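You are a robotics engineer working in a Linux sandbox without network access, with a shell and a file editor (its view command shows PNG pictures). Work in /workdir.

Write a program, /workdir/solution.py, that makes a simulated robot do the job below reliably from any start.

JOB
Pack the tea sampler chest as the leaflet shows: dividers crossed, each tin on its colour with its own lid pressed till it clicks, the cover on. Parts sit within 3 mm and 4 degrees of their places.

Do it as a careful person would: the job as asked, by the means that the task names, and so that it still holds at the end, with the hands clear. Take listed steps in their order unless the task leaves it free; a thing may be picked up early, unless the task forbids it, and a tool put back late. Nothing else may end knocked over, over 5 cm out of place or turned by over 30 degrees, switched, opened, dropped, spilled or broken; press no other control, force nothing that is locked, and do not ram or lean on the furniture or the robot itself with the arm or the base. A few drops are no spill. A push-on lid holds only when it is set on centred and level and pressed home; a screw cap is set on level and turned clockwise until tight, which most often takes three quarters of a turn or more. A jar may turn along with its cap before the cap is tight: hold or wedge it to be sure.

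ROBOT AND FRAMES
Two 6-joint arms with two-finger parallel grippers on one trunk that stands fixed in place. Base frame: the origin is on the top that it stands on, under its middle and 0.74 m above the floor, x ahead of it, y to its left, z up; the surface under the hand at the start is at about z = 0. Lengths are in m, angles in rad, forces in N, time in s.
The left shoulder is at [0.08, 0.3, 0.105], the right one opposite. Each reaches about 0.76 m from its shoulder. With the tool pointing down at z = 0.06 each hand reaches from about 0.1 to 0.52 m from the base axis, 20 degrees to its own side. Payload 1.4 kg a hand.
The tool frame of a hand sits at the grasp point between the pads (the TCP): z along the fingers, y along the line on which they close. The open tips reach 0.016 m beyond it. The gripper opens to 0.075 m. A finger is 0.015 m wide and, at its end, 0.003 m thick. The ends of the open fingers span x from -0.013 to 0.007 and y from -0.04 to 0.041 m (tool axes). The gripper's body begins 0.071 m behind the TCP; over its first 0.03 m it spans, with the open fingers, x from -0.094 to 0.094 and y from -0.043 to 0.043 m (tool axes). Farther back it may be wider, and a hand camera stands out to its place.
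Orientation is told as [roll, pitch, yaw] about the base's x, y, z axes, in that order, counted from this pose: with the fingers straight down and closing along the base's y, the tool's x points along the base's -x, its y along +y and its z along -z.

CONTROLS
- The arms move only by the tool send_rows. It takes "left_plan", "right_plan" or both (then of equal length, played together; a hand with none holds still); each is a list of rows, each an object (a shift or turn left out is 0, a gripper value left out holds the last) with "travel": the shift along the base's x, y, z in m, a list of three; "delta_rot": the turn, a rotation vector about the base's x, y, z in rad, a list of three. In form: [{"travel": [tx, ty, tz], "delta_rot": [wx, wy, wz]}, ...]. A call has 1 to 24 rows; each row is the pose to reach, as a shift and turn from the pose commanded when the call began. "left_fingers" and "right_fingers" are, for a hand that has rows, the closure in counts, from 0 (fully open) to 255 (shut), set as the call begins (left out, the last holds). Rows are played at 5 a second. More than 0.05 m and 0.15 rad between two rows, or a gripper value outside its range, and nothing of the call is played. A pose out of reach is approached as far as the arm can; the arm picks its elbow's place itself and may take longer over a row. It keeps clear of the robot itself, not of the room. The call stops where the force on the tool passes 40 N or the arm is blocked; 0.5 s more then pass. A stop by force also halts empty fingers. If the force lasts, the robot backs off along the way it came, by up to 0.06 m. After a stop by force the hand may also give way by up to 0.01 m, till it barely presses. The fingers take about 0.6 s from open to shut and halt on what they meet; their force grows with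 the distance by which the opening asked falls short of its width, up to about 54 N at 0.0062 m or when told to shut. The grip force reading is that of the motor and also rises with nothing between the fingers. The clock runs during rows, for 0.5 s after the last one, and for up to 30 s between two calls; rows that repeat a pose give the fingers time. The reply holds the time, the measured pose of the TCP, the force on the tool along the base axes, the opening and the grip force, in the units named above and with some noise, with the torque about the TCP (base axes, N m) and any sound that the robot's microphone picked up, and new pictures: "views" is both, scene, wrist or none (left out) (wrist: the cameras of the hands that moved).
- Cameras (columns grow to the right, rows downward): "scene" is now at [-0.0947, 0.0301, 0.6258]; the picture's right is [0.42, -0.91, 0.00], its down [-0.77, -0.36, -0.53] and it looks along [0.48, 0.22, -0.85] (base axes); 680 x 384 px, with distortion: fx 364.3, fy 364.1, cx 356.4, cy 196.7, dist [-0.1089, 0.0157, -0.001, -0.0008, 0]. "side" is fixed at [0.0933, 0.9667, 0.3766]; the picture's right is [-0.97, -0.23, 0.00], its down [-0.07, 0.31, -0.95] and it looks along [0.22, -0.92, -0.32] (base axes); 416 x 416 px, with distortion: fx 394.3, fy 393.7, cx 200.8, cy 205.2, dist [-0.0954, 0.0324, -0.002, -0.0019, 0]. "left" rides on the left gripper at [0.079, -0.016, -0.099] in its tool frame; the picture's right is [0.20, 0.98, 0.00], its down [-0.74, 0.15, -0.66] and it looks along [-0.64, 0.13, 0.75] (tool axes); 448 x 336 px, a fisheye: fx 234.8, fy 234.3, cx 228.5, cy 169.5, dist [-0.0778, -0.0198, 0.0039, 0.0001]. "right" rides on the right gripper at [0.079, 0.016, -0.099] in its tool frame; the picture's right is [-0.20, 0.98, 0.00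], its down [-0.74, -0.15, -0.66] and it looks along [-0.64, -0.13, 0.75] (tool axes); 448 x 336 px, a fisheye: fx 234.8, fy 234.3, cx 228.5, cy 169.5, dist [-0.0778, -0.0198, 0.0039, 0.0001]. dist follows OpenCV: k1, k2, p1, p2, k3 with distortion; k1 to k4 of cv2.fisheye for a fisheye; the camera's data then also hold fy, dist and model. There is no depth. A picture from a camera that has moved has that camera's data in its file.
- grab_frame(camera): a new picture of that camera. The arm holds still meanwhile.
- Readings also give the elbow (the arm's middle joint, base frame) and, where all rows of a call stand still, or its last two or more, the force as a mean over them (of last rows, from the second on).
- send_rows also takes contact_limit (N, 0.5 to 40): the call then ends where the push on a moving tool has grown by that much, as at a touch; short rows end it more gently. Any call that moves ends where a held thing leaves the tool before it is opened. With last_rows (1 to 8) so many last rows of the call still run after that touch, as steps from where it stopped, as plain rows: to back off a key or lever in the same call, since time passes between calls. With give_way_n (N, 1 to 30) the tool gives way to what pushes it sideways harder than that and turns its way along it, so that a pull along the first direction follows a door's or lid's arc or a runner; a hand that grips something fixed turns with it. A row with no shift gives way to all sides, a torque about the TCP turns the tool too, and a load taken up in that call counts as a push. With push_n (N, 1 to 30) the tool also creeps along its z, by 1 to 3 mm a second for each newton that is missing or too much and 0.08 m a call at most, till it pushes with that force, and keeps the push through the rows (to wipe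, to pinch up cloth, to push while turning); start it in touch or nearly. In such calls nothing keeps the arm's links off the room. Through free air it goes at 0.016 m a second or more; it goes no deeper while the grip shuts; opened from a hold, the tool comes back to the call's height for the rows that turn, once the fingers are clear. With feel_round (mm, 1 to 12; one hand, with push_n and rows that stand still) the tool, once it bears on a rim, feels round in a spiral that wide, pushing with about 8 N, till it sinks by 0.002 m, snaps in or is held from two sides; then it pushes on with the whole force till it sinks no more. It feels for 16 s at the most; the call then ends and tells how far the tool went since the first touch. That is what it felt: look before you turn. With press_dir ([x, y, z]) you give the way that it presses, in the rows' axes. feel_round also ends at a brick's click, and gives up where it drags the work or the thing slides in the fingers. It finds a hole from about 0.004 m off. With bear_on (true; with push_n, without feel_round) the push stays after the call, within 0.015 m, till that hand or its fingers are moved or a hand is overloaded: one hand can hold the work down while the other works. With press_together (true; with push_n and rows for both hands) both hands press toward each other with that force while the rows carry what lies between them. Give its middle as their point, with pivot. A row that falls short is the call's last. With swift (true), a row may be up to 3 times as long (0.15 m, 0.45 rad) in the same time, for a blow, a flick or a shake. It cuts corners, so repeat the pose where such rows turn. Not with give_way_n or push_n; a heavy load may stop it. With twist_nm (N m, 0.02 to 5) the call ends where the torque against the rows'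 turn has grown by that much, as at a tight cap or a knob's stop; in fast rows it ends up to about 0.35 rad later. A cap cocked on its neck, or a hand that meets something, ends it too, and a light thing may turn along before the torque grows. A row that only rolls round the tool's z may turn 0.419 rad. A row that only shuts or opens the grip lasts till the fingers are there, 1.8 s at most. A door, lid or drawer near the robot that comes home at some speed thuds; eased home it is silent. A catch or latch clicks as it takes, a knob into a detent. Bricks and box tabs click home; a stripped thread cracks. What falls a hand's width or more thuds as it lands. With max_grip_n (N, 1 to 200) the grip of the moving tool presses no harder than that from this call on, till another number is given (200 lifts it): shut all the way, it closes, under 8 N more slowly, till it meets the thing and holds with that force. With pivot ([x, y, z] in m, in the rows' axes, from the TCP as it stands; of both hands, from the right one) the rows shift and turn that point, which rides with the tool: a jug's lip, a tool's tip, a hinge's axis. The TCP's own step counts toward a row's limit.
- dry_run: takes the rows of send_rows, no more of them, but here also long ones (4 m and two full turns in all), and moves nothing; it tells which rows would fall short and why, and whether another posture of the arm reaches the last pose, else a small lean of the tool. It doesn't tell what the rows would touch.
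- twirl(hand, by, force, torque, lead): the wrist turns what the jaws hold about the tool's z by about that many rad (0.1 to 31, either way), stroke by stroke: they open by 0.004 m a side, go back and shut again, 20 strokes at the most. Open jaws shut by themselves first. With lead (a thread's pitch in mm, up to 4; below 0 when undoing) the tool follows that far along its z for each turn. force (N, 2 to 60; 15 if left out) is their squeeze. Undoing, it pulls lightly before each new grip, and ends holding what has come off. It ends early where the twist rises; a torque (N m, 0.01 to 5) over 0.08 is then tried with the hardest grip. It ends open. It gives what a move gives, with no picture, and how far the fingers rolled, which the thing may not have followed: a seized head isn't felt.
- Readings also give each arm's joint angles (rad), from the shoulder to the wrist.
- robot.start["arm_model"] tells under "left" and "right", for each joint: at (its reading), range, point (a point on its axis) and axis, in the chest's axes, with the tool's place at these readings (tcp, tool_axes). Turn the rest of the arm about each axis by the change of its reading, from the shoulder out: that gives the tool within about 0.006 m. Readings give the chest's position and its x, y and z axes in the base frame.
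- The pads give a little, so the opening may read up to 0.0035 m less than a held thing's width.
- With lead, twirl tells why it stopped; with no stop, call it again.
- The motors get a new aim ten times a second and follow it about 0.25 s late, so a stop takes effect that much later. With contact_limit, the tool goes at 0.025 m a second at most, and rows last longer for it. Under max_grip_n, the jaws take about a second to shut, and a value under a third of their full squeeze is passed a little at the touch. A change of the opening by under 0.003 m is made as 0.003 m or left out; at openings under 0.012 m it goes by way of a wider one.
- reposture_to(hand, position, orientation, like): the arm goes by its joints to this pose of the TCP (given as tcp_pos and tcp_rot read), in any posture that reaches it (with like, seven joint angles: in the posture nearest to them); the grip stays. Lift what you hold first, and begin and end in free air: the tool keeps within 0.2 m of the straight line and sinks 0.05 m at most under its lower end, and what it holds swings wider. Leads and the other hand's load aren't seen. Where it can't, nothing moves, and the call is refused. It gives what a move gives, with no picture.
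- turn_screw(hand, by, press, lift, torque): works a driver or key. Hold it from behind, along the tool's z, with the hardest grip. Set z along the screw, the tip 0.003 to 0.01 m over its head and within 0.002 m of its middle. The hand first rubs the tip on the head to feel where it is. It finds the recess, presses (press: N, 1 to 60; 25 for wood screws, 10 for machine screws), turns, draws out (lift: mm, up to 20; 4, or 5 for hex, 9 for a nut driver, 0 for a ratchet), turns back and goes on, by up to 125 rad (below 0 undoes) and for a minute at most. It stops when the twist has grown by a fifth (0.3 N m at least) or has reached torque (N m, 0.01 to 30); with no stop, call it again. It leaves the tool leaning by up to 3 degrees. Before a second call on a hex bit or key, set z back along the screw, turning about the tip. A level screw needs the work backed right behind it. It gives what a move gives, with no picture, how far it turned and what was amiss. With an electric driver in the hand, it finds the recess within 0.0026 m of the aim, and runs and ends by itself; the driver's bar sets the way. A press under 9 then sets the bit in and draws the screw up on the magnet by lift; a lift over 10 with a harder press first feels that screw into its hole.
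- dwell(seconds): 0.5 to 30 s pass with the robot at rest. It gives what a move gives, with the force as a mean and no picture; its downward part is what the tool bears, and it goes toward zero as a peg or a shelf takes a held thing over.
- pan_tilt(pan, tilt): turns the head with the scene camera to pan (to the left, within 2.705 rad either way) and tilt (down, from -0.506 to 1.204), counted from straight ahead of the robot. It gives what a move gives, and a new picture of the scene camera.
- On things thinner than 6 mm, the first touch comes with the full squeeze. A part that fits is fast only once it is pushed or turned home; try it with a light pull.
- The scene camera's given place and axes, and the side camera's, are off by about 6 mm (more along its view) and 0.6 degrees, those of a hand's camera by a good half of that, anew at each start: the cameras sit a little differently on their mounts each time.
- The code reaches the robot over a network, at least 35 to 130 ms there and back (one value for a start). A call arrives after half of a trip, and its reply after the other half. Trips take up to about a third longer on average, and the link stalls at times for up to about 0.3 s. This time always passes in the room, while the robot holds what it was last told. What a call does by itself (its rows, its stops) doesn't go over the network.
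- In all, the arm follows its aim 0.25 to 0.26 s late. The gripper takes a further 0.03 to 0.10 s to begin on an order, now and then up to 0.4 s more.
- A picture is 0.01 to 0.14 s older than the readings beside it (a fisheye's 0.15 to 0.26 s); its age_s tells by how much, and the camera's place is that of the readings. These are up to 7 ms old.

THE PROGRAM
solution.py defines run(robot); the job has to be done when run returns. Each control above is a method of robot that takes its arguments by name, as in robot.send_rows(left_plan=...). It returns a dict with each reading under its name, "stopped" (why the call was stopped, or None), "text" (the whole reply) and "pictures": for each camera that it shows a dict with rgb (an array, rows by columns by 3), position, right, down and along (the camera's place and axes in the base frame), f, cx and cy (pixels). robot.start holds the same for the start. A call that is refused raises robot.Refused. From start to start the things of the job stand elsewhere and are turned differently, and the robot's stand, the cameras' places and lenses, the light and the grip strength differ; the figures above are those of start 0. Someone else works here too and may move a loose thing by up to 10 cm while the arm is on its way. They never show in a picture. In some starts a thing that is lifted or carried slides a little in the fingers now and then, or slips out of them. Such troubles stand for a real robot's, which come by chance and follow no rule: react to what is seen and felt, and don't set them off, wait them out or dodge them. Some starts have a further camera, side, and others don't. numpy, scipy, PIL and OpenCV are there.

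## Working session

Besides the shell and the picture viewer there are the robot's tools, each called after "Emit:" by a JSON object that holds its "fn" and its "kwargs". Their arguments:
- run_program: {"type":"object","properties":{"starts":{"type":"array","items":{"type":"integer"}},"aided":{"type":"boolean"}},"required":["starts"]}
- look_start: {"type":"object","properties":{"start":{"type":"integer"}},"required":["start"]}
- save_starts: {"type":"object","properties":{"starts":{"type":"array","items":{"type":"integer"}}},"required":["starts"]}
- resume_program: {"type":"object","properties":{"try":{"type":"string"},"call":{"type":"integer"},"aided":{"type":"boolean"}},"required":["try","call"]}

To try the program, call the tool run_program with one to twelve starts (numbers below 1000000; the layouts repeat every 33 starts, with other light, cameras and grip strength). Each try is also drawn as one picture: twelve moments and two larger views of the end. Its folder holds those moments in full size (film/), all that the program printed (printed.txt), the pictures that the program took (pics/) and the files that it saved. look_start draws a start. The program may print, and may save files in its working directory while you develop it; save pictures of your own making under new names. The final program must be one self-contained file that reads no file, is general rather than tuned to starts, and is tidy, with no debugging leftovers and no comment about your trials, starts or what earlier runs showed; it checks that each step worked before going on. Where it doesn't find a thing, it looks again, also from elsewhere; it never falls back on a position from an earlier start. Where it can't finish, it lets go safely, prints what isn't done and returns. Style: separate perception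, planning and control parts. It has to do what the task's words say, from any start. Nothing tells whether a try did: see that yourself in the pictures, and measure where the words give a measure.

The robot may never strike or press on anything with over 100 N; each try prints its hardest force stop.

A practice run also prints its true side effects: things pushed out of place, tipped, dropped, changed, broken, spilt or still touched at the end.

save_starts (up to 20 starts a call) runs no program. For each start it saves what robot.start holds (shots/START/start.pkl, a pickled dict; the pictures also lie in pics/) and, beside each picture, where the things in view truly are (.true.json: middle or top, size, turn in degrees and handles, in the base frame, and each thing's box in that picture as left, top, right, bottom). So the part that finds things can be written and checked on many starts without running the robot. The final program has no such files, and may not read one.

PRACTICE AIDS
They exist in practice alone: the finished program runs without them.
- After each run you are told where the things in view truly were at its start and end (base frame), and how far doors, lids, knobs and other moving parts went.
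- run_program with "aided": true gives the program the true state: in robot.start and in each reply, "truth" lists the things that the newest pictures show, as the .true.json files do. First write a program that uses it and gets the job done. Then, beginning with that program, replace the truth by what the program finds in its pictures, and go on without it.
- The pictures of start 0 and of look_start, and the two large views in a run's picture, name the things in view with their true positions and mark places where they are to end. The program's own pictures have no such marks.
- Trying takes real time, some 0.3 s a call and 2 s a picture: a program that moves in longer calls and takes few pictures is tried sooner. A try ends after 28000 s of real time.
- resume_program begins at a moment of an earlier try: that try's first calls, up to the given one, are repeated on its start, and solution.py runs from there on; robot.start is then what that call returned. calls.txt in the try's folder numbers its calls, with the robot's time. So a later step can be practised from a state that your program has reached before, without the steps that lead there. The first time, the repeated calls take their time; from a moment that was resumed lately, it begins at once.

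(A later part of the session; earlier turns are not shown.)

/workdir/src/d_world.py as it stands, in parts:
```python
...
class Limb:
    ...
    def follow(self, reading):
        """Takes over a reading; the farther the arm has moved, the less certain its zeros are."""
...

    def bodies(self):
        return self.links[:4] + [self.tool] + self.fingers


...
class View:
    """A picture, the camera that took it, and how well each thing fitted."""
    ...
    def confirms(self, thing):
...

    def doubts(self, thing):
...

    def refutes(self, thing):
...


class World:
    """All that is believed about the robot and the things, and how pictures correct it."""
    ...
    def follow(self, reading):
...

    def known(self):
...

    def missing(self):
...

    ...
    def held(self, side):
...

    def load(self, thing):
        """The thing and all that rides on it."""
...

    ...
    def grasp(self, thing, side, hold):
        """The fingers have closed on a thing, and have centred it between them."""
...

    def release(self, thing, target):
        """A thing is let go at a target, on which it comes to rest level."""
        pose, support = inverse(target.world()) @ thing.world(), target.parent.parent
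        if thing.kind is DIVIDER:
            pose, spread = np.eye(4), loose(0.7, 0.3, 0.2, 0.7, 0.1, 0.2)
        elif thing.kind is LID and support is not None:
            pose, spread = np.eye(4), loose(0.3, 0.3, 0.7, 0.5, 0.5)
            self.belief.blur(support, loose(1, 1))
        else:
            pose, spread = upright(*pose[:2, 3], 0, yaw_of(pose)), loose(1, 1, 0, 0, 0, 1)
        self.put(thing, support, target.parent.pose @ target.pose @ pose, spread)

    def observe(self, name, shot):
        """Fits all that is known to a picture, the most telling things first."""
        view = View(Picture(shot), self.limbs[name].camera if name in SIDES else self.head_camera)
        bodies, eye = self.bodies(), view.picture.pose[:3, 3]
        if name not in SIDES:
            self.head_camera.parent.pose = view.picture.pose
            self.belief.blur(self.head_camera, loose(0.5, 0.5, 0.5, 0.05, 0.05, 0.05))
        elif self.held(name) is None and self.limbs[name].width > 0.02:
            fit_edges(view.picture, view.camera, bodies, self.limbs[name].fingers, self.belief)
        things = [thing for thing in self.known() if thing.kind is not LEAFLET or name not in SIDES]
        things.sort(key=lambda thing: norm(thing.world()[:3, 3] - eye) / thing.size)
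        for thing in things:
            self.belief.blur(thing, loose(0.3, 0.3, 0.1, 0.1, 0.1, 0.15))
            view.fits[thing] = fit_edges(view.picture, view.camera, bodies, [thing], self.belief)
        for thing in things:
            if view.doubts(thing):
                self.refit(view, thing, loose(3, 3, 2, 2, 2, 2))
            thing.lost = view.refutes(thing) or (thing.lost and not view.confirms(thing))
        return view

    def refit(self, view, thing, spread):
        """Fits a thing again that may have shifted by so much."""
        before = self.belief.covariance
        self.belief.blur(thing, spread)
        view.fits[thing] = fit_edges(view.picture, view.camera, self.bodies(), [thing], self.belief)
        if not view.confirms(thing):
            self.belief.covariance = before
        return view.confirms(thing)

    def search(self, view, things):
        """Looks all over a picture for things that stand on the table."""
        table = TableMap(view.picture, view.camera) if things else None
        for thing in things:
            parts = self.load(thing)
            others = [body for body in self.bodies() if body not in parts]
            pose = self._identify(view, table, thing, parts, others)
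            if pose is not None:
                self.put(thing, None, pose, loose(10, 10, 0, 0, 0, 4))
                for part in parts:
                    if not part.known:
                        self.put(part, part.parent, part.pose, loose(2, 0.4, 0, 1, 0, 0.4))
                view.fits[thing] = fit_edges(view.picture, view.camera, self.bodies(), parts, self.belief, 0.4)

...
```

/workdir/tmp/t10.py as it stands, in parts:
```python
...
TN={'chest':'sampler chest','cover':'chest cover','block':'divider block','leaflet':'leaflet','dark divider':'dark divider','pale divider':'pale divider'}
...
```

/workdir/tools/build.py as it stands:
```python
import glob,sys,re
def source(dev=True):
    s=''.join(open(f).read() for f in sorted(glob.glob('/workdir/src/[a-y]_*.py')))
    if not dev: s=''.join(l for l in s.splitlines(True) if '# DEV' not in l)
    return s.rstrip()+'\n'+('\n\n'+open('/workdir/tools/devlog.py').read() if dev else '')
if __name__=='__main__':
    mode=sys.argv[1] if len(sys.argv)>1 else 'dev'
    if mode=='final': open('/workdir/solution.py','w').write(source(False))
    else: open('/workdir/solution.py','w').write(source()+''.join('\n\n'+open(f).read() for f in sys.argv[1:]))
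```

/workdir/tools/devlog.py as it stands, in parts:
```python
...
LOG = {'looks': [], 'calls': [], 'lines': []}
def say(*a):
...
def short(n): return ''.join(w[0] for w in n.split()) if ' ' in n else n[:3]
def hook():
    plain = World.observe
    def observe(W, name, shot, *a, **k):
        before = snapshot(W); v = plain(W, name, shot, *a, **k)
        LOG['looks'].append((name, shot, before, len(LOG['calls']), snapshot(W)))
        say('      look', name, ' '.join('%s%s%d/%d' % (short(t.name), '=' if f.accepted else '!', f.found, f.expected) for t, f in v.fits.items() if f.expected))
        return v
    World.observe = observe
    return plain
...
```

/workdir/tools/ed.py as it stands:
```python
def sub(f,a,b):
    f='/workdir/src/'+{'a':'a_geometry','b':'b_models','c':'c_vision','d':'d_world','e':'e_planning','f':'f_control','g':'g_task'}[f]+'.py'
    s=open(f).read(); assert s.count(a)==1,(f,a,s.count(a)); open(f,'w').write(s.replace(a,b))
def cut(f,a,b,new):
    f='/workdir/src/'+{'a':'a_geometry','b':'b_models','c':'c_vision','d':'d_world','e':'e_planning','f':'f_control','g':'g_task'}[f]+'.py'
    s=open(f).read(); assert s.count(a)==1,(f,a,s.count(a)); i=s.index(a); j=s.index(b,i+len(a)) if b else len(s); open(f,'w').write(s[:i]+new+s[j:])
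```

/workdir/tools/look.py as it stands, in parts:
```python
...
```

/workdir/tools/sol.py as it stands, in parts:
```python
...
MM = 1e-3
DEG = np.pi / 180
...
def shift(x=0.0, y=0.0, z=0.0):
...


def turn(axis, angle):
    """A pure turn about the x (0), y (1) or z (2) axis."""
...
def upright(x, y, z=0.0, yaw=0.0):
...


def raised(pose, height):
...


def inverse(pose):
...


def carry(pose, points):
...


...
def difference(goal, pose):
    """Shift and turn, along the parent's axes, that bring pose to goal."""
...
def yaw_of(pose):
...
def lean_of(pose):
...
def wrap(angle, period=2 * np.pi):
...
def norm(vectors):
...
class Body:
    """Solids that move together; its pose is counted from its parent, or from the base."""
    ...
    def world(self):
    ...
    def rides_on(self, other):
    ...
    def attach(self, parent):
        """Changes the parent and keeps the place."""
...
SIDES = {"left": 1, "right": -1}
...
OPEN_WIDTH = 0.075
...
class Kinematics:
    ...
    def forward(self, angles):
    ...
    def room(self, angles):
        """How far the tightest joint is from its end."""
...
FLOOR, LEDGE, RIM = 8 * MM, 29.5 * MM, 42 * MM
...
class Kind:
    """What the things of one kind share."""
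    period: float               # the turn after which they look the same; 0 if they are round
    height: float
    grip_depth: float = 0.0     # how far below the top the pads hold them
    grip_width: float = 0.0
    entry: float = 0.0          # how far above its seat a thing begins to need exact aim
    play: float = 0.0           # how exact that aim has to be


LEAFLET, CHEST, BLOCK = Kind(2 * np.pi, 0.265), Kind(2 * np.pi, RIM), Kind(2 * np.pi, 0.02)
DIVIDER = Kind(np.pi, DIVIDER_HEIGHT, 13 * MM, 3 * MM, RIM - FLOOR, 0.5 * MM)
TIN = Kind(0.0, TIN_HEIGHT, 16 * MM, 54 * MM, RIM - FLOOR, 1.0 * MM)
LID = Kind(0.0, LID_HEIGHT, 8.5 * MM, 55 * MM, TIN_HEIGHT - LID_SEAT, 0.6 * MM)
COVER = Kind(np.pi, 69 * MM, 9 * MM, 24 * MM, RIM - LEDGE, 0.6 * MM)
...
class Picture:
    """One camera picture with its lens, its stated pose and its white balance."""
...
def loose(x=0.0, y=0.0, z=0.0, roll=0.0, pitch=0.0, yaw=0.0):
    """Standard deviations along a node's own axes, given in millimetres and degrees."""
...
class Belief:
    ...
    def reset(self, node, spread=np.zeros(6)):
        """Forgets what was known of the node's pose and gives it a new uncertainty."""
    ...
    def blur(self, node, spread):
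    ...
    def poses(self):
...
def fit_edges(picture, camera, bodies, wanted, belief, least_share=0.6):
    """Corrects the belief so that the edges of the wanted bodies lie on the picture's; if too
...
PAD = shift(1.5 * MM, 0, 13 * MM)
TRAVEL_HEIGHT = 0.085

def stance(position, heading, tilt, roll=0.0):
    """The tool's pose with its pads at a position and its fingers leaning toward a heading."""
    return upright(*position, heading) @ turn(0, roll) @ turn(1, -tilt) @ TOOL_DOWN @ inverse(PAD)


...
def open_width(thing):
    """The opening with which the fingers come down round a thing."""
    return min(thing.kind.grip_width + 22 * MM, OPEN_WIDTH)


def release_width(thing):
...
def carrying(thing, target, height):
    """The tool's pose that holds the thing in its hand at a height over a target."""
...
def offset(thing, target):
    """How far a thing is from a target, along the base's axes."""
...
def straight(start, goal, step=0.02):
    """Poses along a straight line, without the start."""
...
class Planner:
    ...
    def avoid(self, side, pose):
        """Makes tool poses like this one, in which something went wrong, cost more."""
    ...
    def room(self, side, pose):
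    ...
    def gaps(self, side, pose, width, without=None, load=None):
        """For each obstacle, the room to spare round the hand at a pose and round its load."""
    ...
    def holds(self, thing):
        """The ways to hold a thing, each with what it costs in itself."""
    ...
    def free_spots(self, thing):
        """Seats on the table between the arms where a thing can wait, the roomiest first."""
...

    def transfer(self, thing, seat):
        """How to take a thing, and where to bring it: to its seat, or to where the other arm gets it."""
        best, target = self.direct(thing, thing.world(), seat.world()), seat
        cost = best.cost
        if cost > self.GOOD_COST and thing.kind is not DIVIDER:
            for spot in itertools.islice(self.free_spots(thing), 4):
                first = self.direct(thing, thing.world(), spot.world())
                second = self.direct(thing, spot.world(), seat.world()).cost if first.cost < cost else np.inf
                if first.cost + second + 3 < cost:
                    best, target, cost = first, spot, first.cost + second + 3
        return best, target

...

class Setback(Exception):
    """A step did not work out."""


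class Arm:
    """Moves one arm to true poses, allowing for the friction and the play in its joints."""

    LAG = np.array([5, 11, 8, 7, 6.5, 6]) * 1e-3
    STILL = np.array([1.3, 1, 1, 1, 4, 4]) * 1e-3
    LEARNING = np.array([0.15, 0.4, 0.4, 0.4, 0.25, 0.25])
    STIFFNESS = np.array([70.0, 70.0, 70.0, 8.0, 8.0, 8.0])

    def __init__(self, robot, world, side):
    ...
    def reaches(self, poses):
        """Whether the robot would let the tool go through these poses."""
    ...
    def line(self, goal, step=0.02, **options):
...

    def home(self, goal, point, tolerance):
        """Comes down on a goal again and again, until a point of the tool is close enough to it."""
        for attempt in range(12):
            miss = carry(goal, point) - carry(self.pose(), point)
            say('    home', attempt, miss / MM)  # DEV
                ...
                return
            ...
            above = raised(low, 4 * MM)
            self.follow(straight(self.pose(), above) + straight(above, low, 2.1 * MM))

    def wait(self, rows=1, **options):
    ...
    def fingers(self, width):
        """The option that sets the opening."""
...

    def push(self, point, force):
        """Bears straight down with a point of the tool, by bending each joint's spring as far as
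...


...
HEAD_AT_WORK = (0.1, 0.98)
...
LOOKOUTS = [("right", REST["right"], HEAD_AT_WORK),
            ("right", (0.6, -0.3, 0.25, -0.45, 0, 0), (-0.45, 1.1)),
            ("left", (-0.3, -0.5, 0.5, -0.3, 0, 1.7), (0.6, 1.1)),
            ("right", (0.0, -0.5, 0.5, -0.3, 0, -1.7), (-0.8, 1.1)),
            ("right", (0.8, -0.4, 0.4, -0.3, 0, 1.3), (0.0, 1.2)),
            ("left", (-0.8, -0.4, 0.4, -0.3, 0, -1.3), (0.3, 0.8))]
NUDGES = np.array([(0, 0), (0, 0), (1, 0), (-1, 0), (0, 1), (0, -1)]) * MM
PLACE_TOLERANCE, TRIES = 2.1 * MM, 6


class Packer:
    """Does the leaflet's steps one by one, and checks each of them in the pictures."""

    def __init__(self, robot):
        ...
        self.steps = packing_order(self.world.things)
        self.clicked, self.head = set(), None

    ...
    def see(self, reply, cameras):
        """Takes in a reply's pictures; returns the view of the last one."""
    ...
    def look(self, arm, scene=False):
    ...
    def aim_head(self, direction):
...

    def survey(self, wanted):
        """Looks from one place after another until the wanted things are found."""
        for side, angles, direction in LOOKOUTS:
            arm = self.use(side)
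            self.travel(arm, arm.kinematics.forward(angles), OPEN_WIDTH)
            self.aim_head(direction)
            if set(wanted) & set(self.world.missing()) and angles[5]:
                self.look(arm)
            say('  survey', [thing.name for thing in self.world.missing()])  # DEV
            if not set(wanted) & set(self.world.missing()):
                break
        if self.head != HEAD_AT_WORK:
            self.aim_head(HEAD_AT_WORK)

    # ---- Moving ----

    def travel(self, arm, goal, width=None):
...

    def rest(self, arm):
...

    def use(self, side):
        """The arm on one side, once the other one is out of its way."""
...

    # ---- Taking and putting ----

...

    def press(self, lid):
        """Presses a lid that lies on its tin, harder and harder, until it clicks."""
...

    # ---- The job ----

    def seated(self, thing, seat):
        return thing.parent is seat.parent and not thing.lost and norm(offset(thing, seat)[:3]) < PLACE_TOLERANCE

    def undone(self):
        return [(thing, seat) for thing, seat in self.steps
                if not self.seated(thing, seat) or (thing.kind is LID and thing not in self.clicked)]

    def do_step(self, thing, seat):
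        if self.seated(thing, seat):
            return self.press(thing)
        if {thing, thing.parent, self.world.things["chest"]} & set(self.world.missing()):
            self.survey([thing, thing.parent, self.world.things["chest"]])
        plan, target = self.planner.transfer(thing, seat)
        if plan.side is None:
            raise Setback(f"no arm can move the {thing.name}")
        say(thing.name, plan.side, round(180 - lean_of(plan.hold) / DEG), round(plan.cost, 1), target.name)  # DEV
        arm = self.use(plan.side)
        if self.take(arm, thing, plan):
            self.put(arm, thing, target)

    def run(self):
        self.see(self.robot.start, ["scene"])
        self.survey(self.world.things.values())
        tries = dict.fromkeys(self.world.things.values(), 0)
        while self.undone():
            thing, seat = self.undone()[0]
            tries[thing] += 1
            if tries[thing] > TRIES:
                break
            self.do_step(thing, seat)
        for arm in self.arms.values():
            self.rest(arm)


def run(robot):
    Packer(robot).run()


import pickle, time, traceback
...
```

```bash
cd /workdir && grep '\] R ' runs/017_start30/notes.txt; grep -c ' home ' runs/017_start30/notes.txt
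```

```text
[15/7] R left 2 [ 0.3  0.1 -1.1] [ 0.6  0.3 -1.3] [ -0.5   1.3 -13.8] [ -0.5   1.3 -13.6]
[22/9] R left 3 [ 0.4 -0.2 -0.2] [ 0.6 -0.5  0.3] [  1.3  -1.2 -10.4] [  1.1  -1.  -10.2]
[31/11] R left 5 [-0.7  0.2  0.2] [-0.8  0.5  0.2] [-0.8  0.5 -9.4] [ -1.3   1.  -10.3]
[44/13] R left 9 [ 0.3 -0.   1.2] [-0.1 -0.1  1.8] [-0.2  0.  -9.9] [ -0.3  -0.  -10.6]
[53/15] R left 5 [ 0.1 -0.2  1.1] [0.1 0.4 1.2] [  0.4   0.  -10.7] [ -0.1   0.6 -11.3]
[61/17] R left 4 [ 0.2 -0.3  0.5] [0.1 0.3 0.5] [ 0.3  0.1 -8.6] [ 0.1  0.1 -8.4]
[68/19] R left 3 [ 0.2 -0.3  0.3] [-1.   0.5  0. ] [ -1.7   1.1 -12.3] [ -1.7   1.  -11.8]
[76/21] R left 4 [-0.6  0.   0.3] [-0.8  0.8  0.4] [-0.6  0.6 -9.9] [ -1.1   1.1 -10. ]
[89/23] R left 9 [-0.6 -0.2  1.2] [-1.1 -0.1  1.2] [-0.  -1.2 -9.9] [-0.4 -0.8 -9.6]
[95/25] R left 2 [ 0.2 -0.5  0.4] [-0.6  0.2  0.7] [  0.1  -0.5 -10.1] [ -0.2  -0.3 -10.2]
[101/27] R left 2 [-0.3  0.1 -0.3] [-0.8  1.3 -0.1] [  0.6  -0.  -10.4] [  0.5   0.  -10.3]
[109/29] R left 4 [ 0.1 -0.7  0.7] [ 0.6 -1.   1.4] [  1.4  -1.7 -10.3] [  1.4  -1.9 -10.7]
[114/31] R left 1 [ 0.2  0.  -0.7] [ 0.2 -0.2 -0.6] [  0.   -0.1 -12. ] [ -0.1  -0.  -11.8]
[123/33] R left 5 [ 0.2 -0.  -0.4] [-0.1  0.1 -0.4] [  0.1  -0.2 -12.1] [  0.1  -0.2 -12. ]
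[139/38] R right 5 [-0.4 -0.3 -0.6] [-0.6 -0.8 -0.6] [ -0.2   0.  -13.7] [ -0.3  -0.3 -13.8]
[146/40] R right 3 [ 0.6  0.2 -0. ] [-0.   0.8 -0. ] [ -0.8   0.4 -11.2] [ -0.6  -0.3 -11.5]
[151/42] R right 1 [-0.4 -0.2 -0.9] [-0.8 -0.7 -1.1] [  0.5   1.1 -10.7] [  0.    0.4 -10.1]
[162/44] R right 7 [-0.  -0.2  0.8] [0.4 0.2 2.1] [ -0.1  -0.5 -10.6] [ -0.2  -0.8 -10.3]
[172/46] R right 6 [-0.4  0.3  1. ] [-0.2  0.3  1.5] [ -0.2   0.2 -10.7] [ -0.5  -0.2 -10.5]
[178/48] R right 2 [0.5 0.1 0.1] [-0.   0.1 -0.3] [  0.2   0.4 -12.1] [ -0.1  -0.  -12.2]
[188/50] R right 6 [0.4 0.4 1.8] [0.3 0.1 1.4] [ 0.6  0.4 -9.7] [ 0.5  0.4 -9.4]
[194/52] R right 2 [-0.2  0.4  0.4] [-0.4  0.5  0.2] [  0.1   1.1 -10. ] [ 0.   1.  -9.5]
[203/54] R right 5 [-0.5  0.2 -0.4] [-0.5 -0.4 -0.8] [ -0.2   0.  -10.9] [ -0.2  -0.1 -10.6]
[211/56] R right 4 [ 0.4  0.2 -0.4] [ 0.4  0.6 -1. ] [  0.7   1.  -10.9] [  0.4   0.8 -10.4]
[219/58] R right 4 [-0.1 -0.3 -0.8] [-0.3 -1.1 -1. ] [ -0.7  -1.6 -12.2] [ -0.9  -1.9 -11.9]
[228/60] R right 5 [-0.1 -0.2 -2.3] [-0.2 -0.5 -2.1] [  0.4   0.4 -12.6] [  0.2   0.1 -12.3]
[237/62] R right 5 [ 0.6 -0.2  0.4] [0.4 0.4 0.3] [ 0.8  0.9 -9.7] [ 0.4  0.5 -9.7]
[244/64] R right 3 [0.2 0.4 0. ] [0.7 0.2 0.3] [  0.4  -0.2 -11.8] [  0.2  -0.4 -11.6]
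144
```

```bash
cd /workdir && ls shots | head -50 | tr '\n' ' '; python3 -c "
import json,glob
f=glob.glob('shots/30/pics/*scene.true.json')[0];print(json.dumps(json.load(open(f))['things'][:3])[:1500])"; cat runs/014_start30/printed.txt | head -5; ls runs/014_start30/pics | head -5
```

```text
0 1 10 11 12 13 14 15 16 17 18 19 2 20 21 22 23 24 25 26 27 28 29 3 30 31 32 4 5 6 7 8 9 [{"name": "sampler chest", "centre": [0.31, 0.046, 0.021], "size": [0.156, 0.148, 0.042], "yaw": -88.0, "tilt": 0, "foot_top_z": [0.0, 0.042], "box": [314, 159, 382, 217]}, {"name": "dark divider", "centre": [0.202, 0.259, 0.025], "size": [0.134, 0.003, 0.033], "yaw": -74.0, "tilt": 0, "foot_top_z": [0.008, 0.041], "box": [222, 211, 284, 229]}, {"name": "pale divider", "centre": [0.252, 0.273, 0.025], "size": [0.126, 0.003, 0.033], "yaw": -74.0, "tilt": 0, "foot_top_z": [0.008, 0.041], "box": [225, 193, 281, 210]}]
Traceback (most recent call last):
  File "solution.py", line 1623, in run
    try: _run(Recorder(robot))
         ~~~~^^^^^^^^^^^^^^^^^
  File "solution.py", line 1575, in run
000_left.json
000_left.png
000_right.json
000_right.png
000_scene.json
```

```bash
cd /workdir && grep -n 'look' runs/014_start1/notes.txt | cut -c1-200; S=2.6 C=2 BOX='(60,40,400,336)' python3 tools/look.py 014_start1 5 && cp tmp/m.png tmp/m2.png && S=2.6 C=2 BOX='(60,40,400,336)' RAW=1 python3 tools/look.py 014_start1 5 && python3 -c "
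import cv2,numpy as np
cv2.imwrite('tmp/m.png',np.hstack([cv2.imread('tmp/m2.png'),cv2.imread('tmp/m.png')]))"
```

```text
1:[0/1]       look scene 
2:[5/2]       look scene lea=93/93 che=556/607 cov=586/653 dd=90/120 blo=75/103 pd=84/98 bt=98/112 rt=107/121 yt=117/123 rl=88/91 gl=80/94 yl=63/68 bl=89/94
5:[9/3]       look scene lea=93/93 che=558/607 cov=276/347 dd=97/121 blo=78/100 pd=21/35 bt=102/112 gt=100/113 rt=107/121 yt=119/123 rl=86/91 gl=81/93 yl=63/68 bl=90/95
6:[9/4]       look left cov=558/590 dd=40/61 blo=73/90 pd=45/52 che=192/229 rt=95/109 gt=122/129 bt=104/109 rl=81/88 gl=59/64
7:[12/5]       look left dd!34/60 blo=98/120 pd=50/59 cov=295/351 che=126/154 rt=55/66 gt=56/67 bt=55/55 rl=40/51 gl=26/31
5 dd!34/60 blo=98/120 pd=50/59 cov=295/351 che=126/154 rt=55/66 gt=56/67 bt=55/55 rl=40/51 gl=26/31
5 dd!34/60 blo=98/120 pd=50/59 cov=295/351 che=126/154 rt=55/66 gt=56/67 bt=55/55 rl=40/51 gl=26/31
```

View /workdir/tmp/m.png

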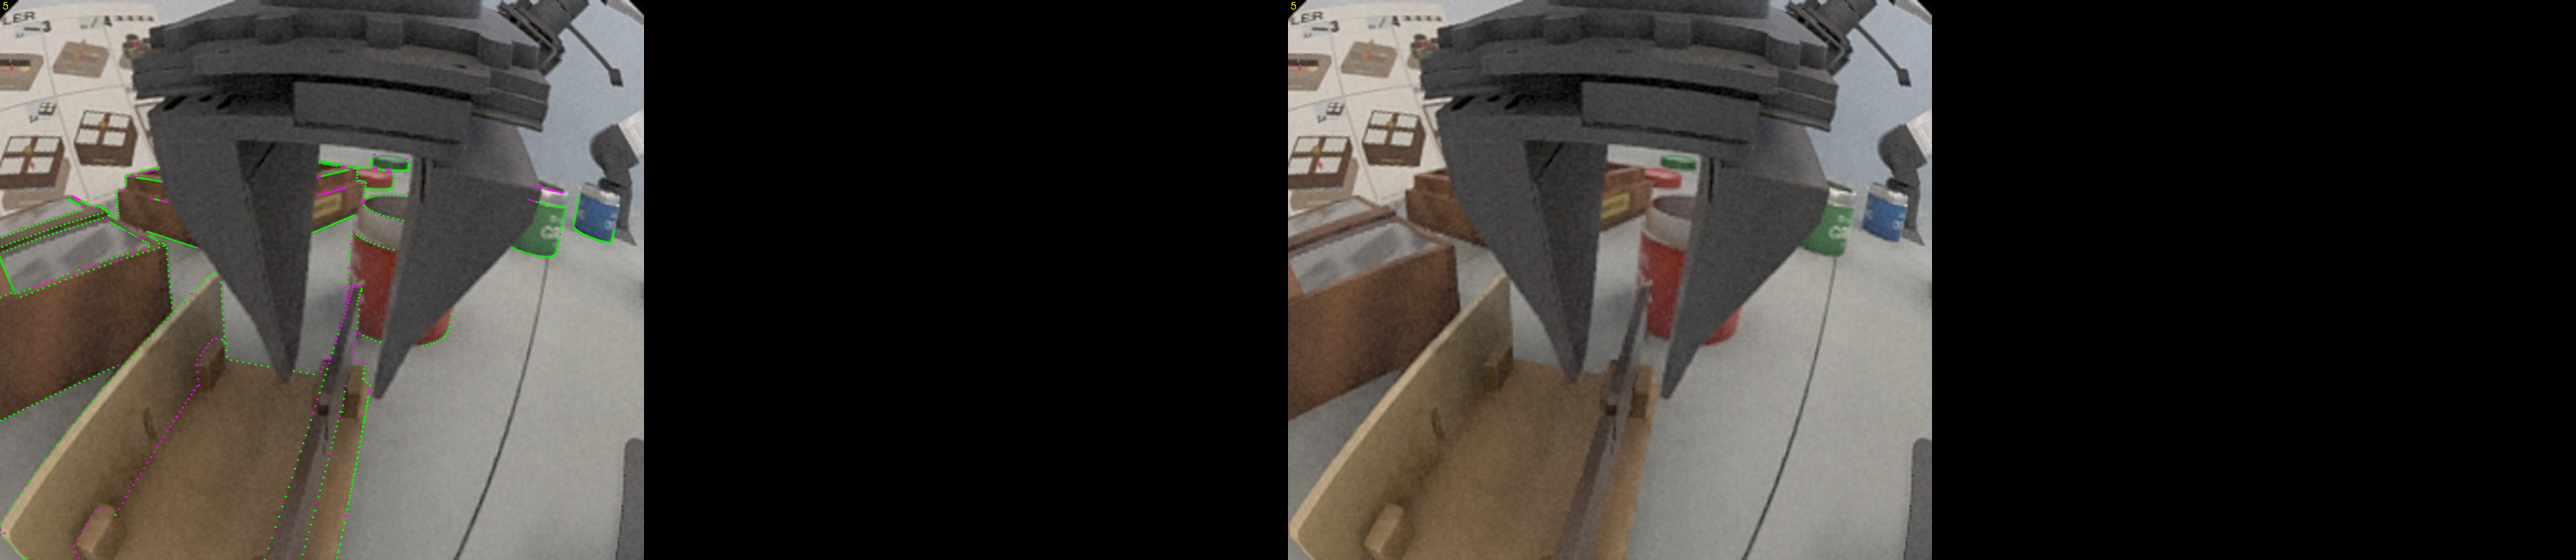

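```bash
cd /workdir && sed -n 1,30p src/d_world.py && cat tmp/t10.py | head -12 && cd tools && python3 - <<'E'
from ed import *
# ---- world
cut('d','    def release(self','    def refit','''    def release(self, thing, target):
        """A thing is let go at a target, on which it comes to rest level."""
        pose, support = inverse(target.world()) @ thing.world(), target.parent.parent
        if thing.kind is DIVIDER:
            pose, spread = np.eye(4), loose(2, 0.4, 0, 1, 0, 0.4) * (support.kind is BLOCK)
        elif thing.kind is LID and support is not None:
            pose, spread = np.eye(4), loose(0.2, 0.2, 0.7, 0.5, 0.5)
            self.belief.blur(support, loose(1, 1))
        else:
            pose, spread = upright(*pose[:2, 3], 0, yaw_of(pose)), loose(1, 1, 0, 0, 0, 1)
        self.put(thing, support, target.parent.pose @ target.pose @ pose, spread)

    def lose(self, thing):
        """A thing has left its support or the hand, and has to be found again."""
        thing.attach(None)
        thing.known = False
        self.belief.reset(thing)

    def observe(self, name, shot):
        """Fits all that is known to a picture, the most telling things first."""
        view = View(Picture(shot), self.limbs[name].camera if name in SIDES else self.head_camera)
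        bodies, eye = self.bodies(), view.picture.pose[:3, 3]
        if name not in SIDES:
            self.head_camera.parent.pose = view.picture.pose
            self.belief.blur(self.head_camera, loose(0.5, 0.5, 0.5, 0.05, 0.05, 0.05))
        elif self.held(name) is None and self.limbs[name].width > 0.02:
            fit_edges(view.picture, view.camera, bodies, self.limbs[name].fingers, self.belief)
        things = [thing for thing in self.known() if thing in self.belief.poses()
                  and (thing.kind is not LEAFLET or name not in SIDES)]
        things.sort(key=lambda thing: norm(thing.world()[:3, 3] - eye) / thing.size)
        for thing in things:
            on_tin = thing.parent in things and thing.parent.kind is TIN
            self.belief.blur(thing, loose(0.3, 0.3, 0.1, 0.1, 0.1, 0.15) * (not on_tin))
            view.fits[thing] = fit_edges(view.picture, view.camera, bodies, [thing], self.belief, thing.kind.plain)
        for thing in things:
            if view.doubts(thing):
                self.refit(view, thing, loose(3, 3, 2, 2, 2, 2))
            thing.lost = view.refutes(thing) or (thing.lost and not view.confirms(thing))
        return view

''')
sub('d','''                for part in parts:
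                    if not part.known:
''','''                for part in parts:
                    part.lost = False
                    if not part.known:
''')
sub('b','''    play: float = 0.0           # how exact that aim has to be
''','''    play: float = 0.0           # how exact that aim has to be
    plain: float = 0.58         # the share of its edges that a picture has to show
''')
sub('b','RIM - FLOOR, 0.5 * MM)','RIM - FLOOR, 0.5 * MM, 0.48)')
# ---- task
cut('g','NUDGES =','class Packer','''NUDGES = np.array([(0, 0), (0, 0), (1, 0), (-1, 0), (0, 1), (0, -1)]) * MM
FINE, FAIR, TRIES = 1.7 * MM, 2.6 * MM, 8


''')
sub('g','self.clicked, self.head = set(), None','''self.slots = {thing: Body("slot", (), thing.pose, thing.parent) for thing, _ in self.steps if thing.kind is DIVIDER}
        self.tolerance = {thing: FINE if thing.kind is TIN else FAIR for thing, _ in self.steps}
        self.clicked, self.head = set(), None''')
cut('g','    def survey','    # ---- Moving','''    def survey(self, wanted):
        """Looks from one place after another until the wanted things are found."""
        for side, angles, direction in LOOKOUTS:
            arm = self.use(side)
            self.travel(arm, arm.kinematics.forward(angles), None if self.world.held(side) else OPEN_WIDTH)
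            self.aim_head(direction)
            if self.world.misses(wanted) and angles[5]:
                self.look(arm)
            say('  survey', [thing.name for thing in self.world.missing()])  # DEV
            if not self.world.misses(wanted):
                break
        if self.head != HEAD_AT_WORK:
            self.aim_head(HEAD_AT_WORK)

''')
sub('d','''    def bodies(self):
        return self.known()''','''    def misses(self, things):
        return any(thing.lost or not thing.known for thing in things)

    def bodies(self):
        return self.known()''')
cut('g','    # ---- Taking and putting','    def press(self','''    def rise(self, arm):
        """Lifts the hand straight up, clear of the things."""
        load = self.world.held(arm.side)
        lowest = carry(arm.pose(), PAD[:3, 3])[2] if load is None else load.world()[2, 3]
        for height in np.arange(TRAVEL_HEIGHT - lowest, 0.005, -0.015):
            if self.planner.room(arm.side, raised(arm.pose(), height)) > 0.02:
                return arm.line(raised(arm.pose(), height), 0.012, free=False)

    # ---- Taking and putting ----

    def take(self, arm, thing, plan):
        """Picks a thing up; returns False if it is no longer where the plan expected it."""
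        planned = thing.world() @ plan.hold
        self.travel(arm, raised(planned, plan.rise), open_width(thing))
        if not self.look(arm, scene=True).confirms(thing) and self.world.misses([thing]):
            self.planner.avoid(arm.side, planned)
            raise Setback("it is not to be seen under the hand")
        goal = thing.world() @ plan.hold
        if (norm(difference(goal, planned)[:3]) > 0.03 or self.planner.room(arm.side, goal) < 0.02
                or self.planner.gaps(arm.side, goal, arm.limb.width, thing).min() < -MM):
            return False
        ready = raised(goal, thing.kind.grip_depth + 0.012)
        descent = straight(arm.pose(), ready) + straight(ready, raised(goal, MM), 0.008)
        if not arm.reaches(descent):
            self.planner.avoid(arm.side, goal)
            raise Setback(f"the {arm.side} arm cannot get down to it")
        arm.follow(descent, free=False)
        if self.look(arm).refutes(thing) or norm(difference(thing.world() @ plan.hold, arm.pose())[:3]) > 7 * MM:
            raise Setback("the fingers did not get round it")
        arm.home(thing.world() @ plan.hold, PAD[:3, 3], 1.4 * MM)
        say('  grip miss', difference(thing.world() @ plan.hold, arm.pose()) / [MM, MM, MM, DEG, DEG, DEG])  # DEV
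        arm.wait(4, **arm.fingers(0))
        if not arm.grips(thing):
            arm.wait(3, **arm.fingers(open_width(thing)))
            self.planner.avoid(arm.side, goal)
            raise Setback("the fingers did not close on it")
        self.world.grasp(thing, arm.side, plan.hold)
        arm.line(raised(arm.pose(), plan.rise), 0.012, free=False)
        self.check_load(arm, thing)
        return True

    def check_load(self, arm, thing, scene=False):
        """Sees how the thing lies in the fingers."""
        view = self.look(arm, scene or thing.kind is COVER)
        if view.doubts(thing):
            self.world.refit(view, thing, loose(6, 6, 6, 4, 8, 4))
        if arm.limb.width < 0.3 * thing.kind.grip_width:
            raise Setback("it is not in the hand")

    def put(self, arm, thing, seat):
        """Brings the held thing to a seat and lets it go there."""
        target, arm.heard = self.bring(arm, thing, seat), ""
        if seat.parent is not None and not any(self.insert(arm, thing, target, nudge) for nudge in NUDGES):
            self.planner.avoid(arm.side, carrying(thing, target, 0))
            raise Setback("it does not go in")
        if seat.parent is None or thing.kind is TIN:
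            self.set_down(arm, thing, target, 0.7 * MM if seat.parent else 4 * MM)
        if thing.kind is LID and "snap" in arm.heard:
            self.clicked.add(thing)
        say('  down', offset(thing, target) / [MM, MM, MM, DEG, DEG, DEG])  # DEV
        arm.wait()
        self.world.release(thing, target)
        arm.wait(3, **arm.fingers(release_width(thing)))
        arm.line(raised(arm.pose(), thing.kind.grip_depth + 0.025), 0.01, free=False)
        self.look(arm, scene=thing.kind is COVER)
        say('  left', offset(thing, target) / [MM, MM, MM, DEG, DEG, DEG], thing.lost)  # DEV

    def bring(self, arm, thing, seat):
        """Carries the held thing over a seat, and follows the seat if that has been moved."""
        base = [other for other in self.world.things.values() if other.parent is None and seat.rides_on(other)]
        for _ in range(4):
            if self.world.misses(base):
                self.survey(base)
            station = self.planner.station(arm.side, thing, seat.world(), inverse(thing.pose), release_width(thing))
            if np.isinf(station.cost) or self.world.misses(base):
                break
            target = Body("target", (), turn(2, station.turn), seat)
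            self.travel(self.use(arm.side), carrying(thing, target, station.rise))
            self.check_load(arm, thing, scene=True)
            if norm(offset(thing, target)[:2]) < 0.025 and not self.world.misses(base):
                return target
        raise Setback("it cannot be brought to its seat")

    def insert(self, arm, thing, target, nudge):
        """Aims the held thing just over its seat and lowers it; returns False if it snags."""
        kind, aim = thing.kind, Body("aim", (), shift(*nudge), target)
        arm.line(carrying(thing, aim, kind.entry + 9 * MM))
        self.check_load(arm, thing)
        for attempt in range(4):
            arm.home(carrying(thing, aim, kind.entry + 3 * MM), thing.pose[:3, 3], kind.play)
            before = offset(thing, aim)
            self.check_load(arm, thing)
            say('  aim', before[:3] / MM, offset(thing, aim) / [MM, MM, MM, DEG, DEG, DEG])  # DEV
            if norm(offset(thing, aim)[:2]) < kind.play * (1.4 + 0.3 * attempt):
                break
        for height in (kind.entry - 8 * MM, 4 * MM if kind is TIN else -3 * MM):
            arm.line(raised(arm.pose(), height - offset(thing, aim)[2]), 4 * MM, free=False)
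            say('  lower', round(height / MM), offset(thing, aim) / [MM, MM, MM, DEG, DEG, DEG])  # DEV
            if offset(thing, aim)[2] > max(height, -MM) + 4 * MM:
                arm.line(raised(arm.pose(), kind.entry + 9 * MM - offset(thing, aim)[2]), 8 * MM, free=False)
                return False
        return True

    def set_down(self, arm, thing, target, tolerance):
        """Lowers the held thing on to a flat seat, anew until a picture shows it on the spot."""
        if offset(thing, target)[2] > 0.01:
            arm.line(carrying(thing, target, 8 * MM))
            self.check_load(arm, thing)
        for attempt in range(4):
            arm.home(carrying(thing, target, 0), thing.pose[:3, 3], tolerance, free=False)
            before = offset(thing, target)
            self.check_load(arm, thing)
            say('  set', before[:3] / MM, offset(thing, target) / [MM, MM, MM, DEG, DEG, DEG])  # DEV
            if norm(offset(thing, target)[:2]) < tolerance * (1.3 + 0.2 * attempt):
                break

''')
cut('g','    # ---- The job ----',None,'''    # ---- The job ----

    def seated(self, thing, seat):
        return thing.parent is seat.parent and not thing.lost and norm(offset(thing, seat)[:3]) < self.tolerance[thing]

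    def undone(self):
        return [(thing, seat) for thing, seat in self.steps
                if not self.seated(thing, seat) or (thing.kind is LID and thing not in self.clicked)]

    def do_step(self, thing, seat):
        needed = [other for other in self.world.things.values() if thing.rides_on(other) or seat.rides_on(other)]
        if self.world.misses(needed):
            self.survey(needed)
            if thing.lost and thing.parent is not None:
                self.world.lose(thing)
            if self.world.misses(needed):
                raise Setback("it is not to be found")
        elif self.seated(thing, seat):
            self.press(thing)
        else:
            plan, target = self.planner.transfer(thing, seat)
            if plan.side is None:
                raise Setback("no arm can move it")
            say(thing.name, plan.side, round(180 - lean_of(plan.hold) / DEG), round(plan.cost, 1), target.name)  # DEV
            arm = self.use(plan.side)
            if self.take(arm, thing, plan):
                self.put(arm, thing, target)

    def free_hand(self, arm):
        """Lifts a hand clear and sets what it holds aside."""
        thing = self.world.held(arm.side)
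        if thing is not None and arm.limb.width < 0.3 * thing.kind.grip_width:
            self.world.lose(thing)
        self.rise(arm)
        thing = self.world.held(arm.side)
        if thing is not None:
            spots = [self.slots[thing]] if thing in self.slots else self.planner.free_spots(thing)
            self.put(arm, thing, self.planner.reachable(arm.side, thing, spots))

    def recover(self):
        for arm in self.arms.values():
            for _ in range(3):
                try:
                    self.free_hand(arm)
                    break
                except Setback as setback:
                    print(f"Freeing the {arm.side} hand: {setback}.")

    def run(self):
        self.see(self.robot.start, ["scene"])
        self.survey(self.world.things.values())
        tries = dict.fromkeys(self.world.things.values(), 0)
        while self.undone():
            thing, seat = self.undone()[0]
            tries[thing] += 1
            if tries[thing] > TRIES:
                break
            try:
                self.do_step(thing, seat)
            except Setback as setback:
                print(f"The {thing.name}: {setback}.")
                say('SETBACK', thing.name, setback)  # DEV
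                self.recover()
            if self.seated(thing, seat) or tries[thing] > 3:
                self.tolerance[thing] = FAIR
        for arm in self.arms.values():
            self.rest(arm)
        for thing, _ in self.undone():
            print(f"Not done: the {thing.name}.")


def run(robot):
    Packer(robot).run()
''')
sub('f','''    def home(self, goal, point, tolerance):''','''    def home(self, goal, point, tolerance, free=True):''')
sub('f','straight(above, low, 2.1 * MM))','straight(above, low, 2.1 * MM), free)')
sub('f','''    def push(self''','''    def grips(self, thing):
        return abs(self.limb.width + MM - thing.kind.grip_width) < min(2.5 * MM, thing.kind.grip_width / 2)

    def push(self''')
sub('e','''    def transfer(self''','''    def reachable(self, side, thing, seats):
        """The first seat at which an arm can leave the thing that it holds."""
        for seat in seats:
            if np.isfinite(self.station(side, thing, seat.world(), inverse(thing.pose), release_width(thing)).cost):
                return seat
        raise Setback("there is no place to leave it")

    def transfer(self''')
cut('f','class Setback','class Arm','')
sub('e','''def stance(''','''class Setback(Exception):
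    """A step did not work out."""


def stance(''')
sub('e','''    return min(thing.kind.grip_width + 22 * MM, OPEN_WIDTH)''','''    packed = thing.parent is not None and thing.kind is not DIVIDER
    return release_width(thing) if packed else min(thing.kind.grip_width + 22 * MM, OPEN_WIDTH)''')
E
cd .. && python3 - <<'E'
s=open('tools/devlog.py').read()
s=s.replace('''        return v
    World.observe''','''        compare(W, name)
        return v
    World.observe''')
s=s.replace('''def hook():''','''TN = {'sampler chest': 'chest', 'chest cover': 'cover', 'divider block': 'block'}
def true_name(n): return TN.get(n, n.replace(' tea tin', ' tin').replace(' tin lid', ' lid'))
def compare(W, name):
    r = LOG['calls'][-1][2] if LOG['calls'] else LOG['start']
    T = {true_name(t['name']): t for t in r.get('truth', [])} if isinstance(r.get('truth'), list) else {true_name(t['name']): t for t in (r.get('truth') or {}).get('things', [])}
    if not T or name == 'scene' and len(r['pictures']) > 1: return
    LOG.setdefault('T', {}).update(T)
    def err(n):
        t = W.things[n]; mid = {DIVIDER: .0165, TIN: .029, LID: .0075, COVER: .0345, CHEST: .021, BLOCK: .01}[t.kind]
        return (carry(t.world(), [0, 0, mid]) - LOG['T'][n]['centre']) / MM
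    if 'chest' not in LOG['T'] or not W.things['chest'].known: return
    out = []
    for n in T:
        t = W.things.get(n)
        if t is None or not t.known or t.kind is LEAFLET: continue
        e = err(n) - err('chest') * (n != 'chest')
        if t.parent in [l.tool for l in W.limbs.values()] or norm(e) > 9 or T[n].get('tilt', 0) > 2:
            out.append('%s %s yaw %.0f tilt %.0f/%s' % (short(n), e, wrap(yaw_of(t.world()) - T[n]['yaw'] * DEG, t.kind.period) / DEG if t.kind.period else 0, lean_of(t.world()) / DEG, T[n].get('tilt')))
    if out: say('      truth', ' | '.join(out))
def hook():''')
open('tools/devlog.py','w').write(s)
E
python3 tools/build.py
```

```text
# ======================================================================================
# Perception: the state of the robot and the things
# ======================================================================================

class Limb:
    """One arm as a chain of nodes. Each joint has an unknown zero, which the pictures correct,
    and those that bear no weight have some play, which trails the way that they last moved."""

    PLAY = np.array([2.9, 0, 0, 0, 1.5, 1.5]) * 1e-3

    def __init__(self, side, belief):
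        self.side, self.belief, self.kinematics = side, belief, Kinematics(side)
        self.zeros, self.links, parent = [], [], None
        for offset, axis, solids in zip(self.kinematics.links, Kinematics.AXES, link_solids()):
            self.zeros.append(Body("zero", (), offset, parent))
            parent = Body("link", solids, None, self.zeros[-1])
            self.links.append(parent)
            belief.reset(self.zeros[-1], 0.025 * np.eye(6)[3 + axis])
        mount = camera_mount(side)
        self.tool = Body("palm", palm_solids(mount), self.kinematics.flange, parent)
        self.fingers = [Body("finger", finger_solids(sign), None, self.tool) for sign in (1, -1)]
        seat = Body("seat", (), shift(*mount[:3, 3]), self.tool)
        self.camera = Body("camera", (), rigid(mount[:3, :3]), seat)
        belief.reset(seat, loose(3, 3, 3, 0.35, 0.35, 0.35))
        self.read, self.command, self.slack, self.width = None, None, np.zeros(6), OPEN_WIDTH

    def follow(self, reading):
        """Takes over a reading; the farther the arm has moved, the less certain its zeros are."""
        self.read_pose = rigid(Rotation.from_euler("xyz", reading[self.side + "_tcp_rot"]).as_matrix(),
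                               reading[self.side + "_tcp_pos"]) @ TOOL_DOWN
import sys; sys.path.insert(0,'tools')
from dv import *
TN={'chest':'sampler chest','cover':'chest cover','block':'divider block','leaflet':'leaflet','dark divider':'dark divider','pale divider':'pale divider'}
for c in COLOURS: TN[c+' tin']=c+' tea tin';TN[c+' lid']=c+' tin lid'
if __name__=='__main__':
 for s in map(int,sys.argv[1:]):
    d=pickle.load(open(f'shots/{s}/start.pkl','rb'));B=Belief();L=[Limb(h,B) for h in SIDES];T=truth(s)
    for l in L: l.follow(d)
    pic=Picture(d['pictures']['scene']);cam=Body('cam',(),pic.pose);t0=time.time();M=TableMap(pic,cam);th=make_things();known=L[0].bodies()+L[1].bodies();out=[]
    for n,t in th.items():
        if t.parent: continue
        parts=[p for p in th.values() if p.rides_on(t)]
```

Emit:
{"fn": "run_program", "kwargs": {"starts": [30,1], "aided": true}}

```text
start 30: the program ran to its end; ended at 750 s after 482 calls; force stops 0; side effects: none; picture: runs/018_start30/film.png
truly, at the start (base frame, m): sampler chest middle [0.31, 0.046, 0.021], turned -88.0 degrees; dark divider middle [0.202, 0.259, 0.025], turned -74.0 degrees; pale divider middle [0.252, 0.273, 0.025], turned -74.0 degrees; red tea tin middle [0.425, -0.125, 0.029], turned -147.0 degrees; yellow tea tin middle [0.292, -0.315, 0.029], turned -3.0 degrees; green tea tin middle [0.505, -0.311, 0.029], turned -154.0 degrees; blue tea tin middle [0.312, -0.113, 0.029], turned -140.0 degrees; chest cover middle [0.424, 0.252, 0.035], turned -86.0 degrees; red tin lid middle [0.207, -0.21, 0.008], turned 150.0 degrees; yellow tin lid middle [0.455, 0.094, 0.008], turned 119.0 degrees; green tin lid middle [0.144, 0.083, 0.008], turned -87.0 degrees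; blue tin lid middle [0.092, -0.087, 0.008], turned -158.0 degrees; divider block middle [0.227, 0.266, 0.01], turned -74.0 degrees; leaflet middle [0.637, 0.123, 0.133], turned -96.0 degrees
truly, at the end (base frame, m): sampler chest middle [0.31, 0.046, 0.021], turned -88.0 degrees; dark divider middle [0.31, 0.046, 0.025], turned -88.0 degrees; pale divider middle [0.31, 0.046, 0.025], turned 2.0 degrees; red tea tin middle [0.339, 0.079, 0.037], turned -130.0 degrees; yellow tea tin middle [0.341, 0.013, 0.037], turned 102.0 degrees; green tea tin middle [0.277, 0.077, 0.037], turned -122.0 degrees; blue tea tin middle [0.28, 0.012, 0.037], turned -123.0 degrees; chest cover middle [0.424, 0.252, 0.035], turned -86.0 degrees; red tin lid middle [0.339, 0.079, 0.063], turned -163.0 degrees; yellow tin lid middle [0.341, 0.013, 0.063], turned 105.0 degrees; green tin lid middle [0.277, 0.077, 0.063], turned -70.0 degrees; blue tin lid middle [0.28, 0.012, 0.064], turned -81.0 degrees; divider block middle [0.225, 0.266, 0.01], turned -74.0 degrees
The yellow tin: the fingers did not get round it.
The yellow tin: the fingers did not get round it.
The green tin: the right arm has no free way.
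The green tin: the right arm has no free way.
The green tin: the right arm has no free way.
The green tin: the right arm has no free way.
The green tin: the right arm has no free way.
The green tin: the right arm has no free way.
The green tin: the right arm has no free way.
Not done: the green tin.
Not done: the blue lid.
Not done: the cover.
calls 482 looks 155 cpu 52 t 749.8

start 1: the program ran to its end; ended at 562 s after 376 calls; force stops 0; side effects: none; picture: runs/018_start1/film.png
truly, at the start (base frame, m): sampler chest middle [0.398, 0.083, 0.021], turned -92.0 degrees; dark divider middle [0.198, 0.288, 0.025], turned -70.0 degrees; pale divider middle [0.247, 0.306, 0.025], turned -70.0 degrees; red tea tin middle [0.222, 0.169, 0.029], turned -162.0 degrees; yellow tea tin middle [0.267, -0.217, 0.029], turned 11.0 degrees; green tea tin middle [0.172, -0.029, 0.029], turned -14.0 degrees; blue tea tin middle [0.098, -0.171, 0.029], turned 172.0 degrees; chest cover middle [0.383, 0.311, 0.035], turned -101.0 degrees; red tin lid middle [0.37, -0.112, 0.008], turned -28.0 degrees; yellow tin lid middle [0.357, -0.346, 0.008], turned -55.0 degrees; green tin lid middle [0.402, -0.252, 0.008], turned -137.0 degrees; blue tin lid middle [0.523, -0.133, 0.008], turned -132.0 degrees; divider block middle [0.223, 0.297, 0.01], turned -70.0 degrees; leaflet middle [0.63, 0.161, 0.133], turned -85.0 degrees
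truly, at the end (base frame, m): sampler chest middle [0.398, 0.083, 0.021], turned -92.0 degrees; dark divider middle [0.397, 0.084, 0.025], turned -92.0 degrees; pale divider middle [0.397, 0.083, 0.025], turned -2.0 degrees; red tea tin middle [0.429, 0.115, 0.037], turned -134.0 degrees; yellow tea tin middle [0.426, 0.049, 0.037], turned 70.0 degrees; green tea tin middle [0.367, 0.117, 0.037], turned 30.0 degrees; blue tea tin middle [0.365, 0.052, 0.037], turned -128.0 degrees; chest cover middle [0.399, 0.082, 0.065], turned -92.0 degrees; red tin lid middle [0.429, 0.115, 0.063], turned -29.0 degrees; yellow tin lid middle [0.426, 0.049, 0.063], turned -10.0 degrees; green tin lid middle [0.367, 0.117, 0.063], turned -107.0 degrees; blue tin lid middle [0.365, 0.052, 0.063], turned -102.0 degrees; divider block middle [0.22, 0.296, 0.01], turned -70.0 degrees
The blue tin: the left arm cannot get down to it.
calls 376 looks 124 cpu 42 t 562.2
```

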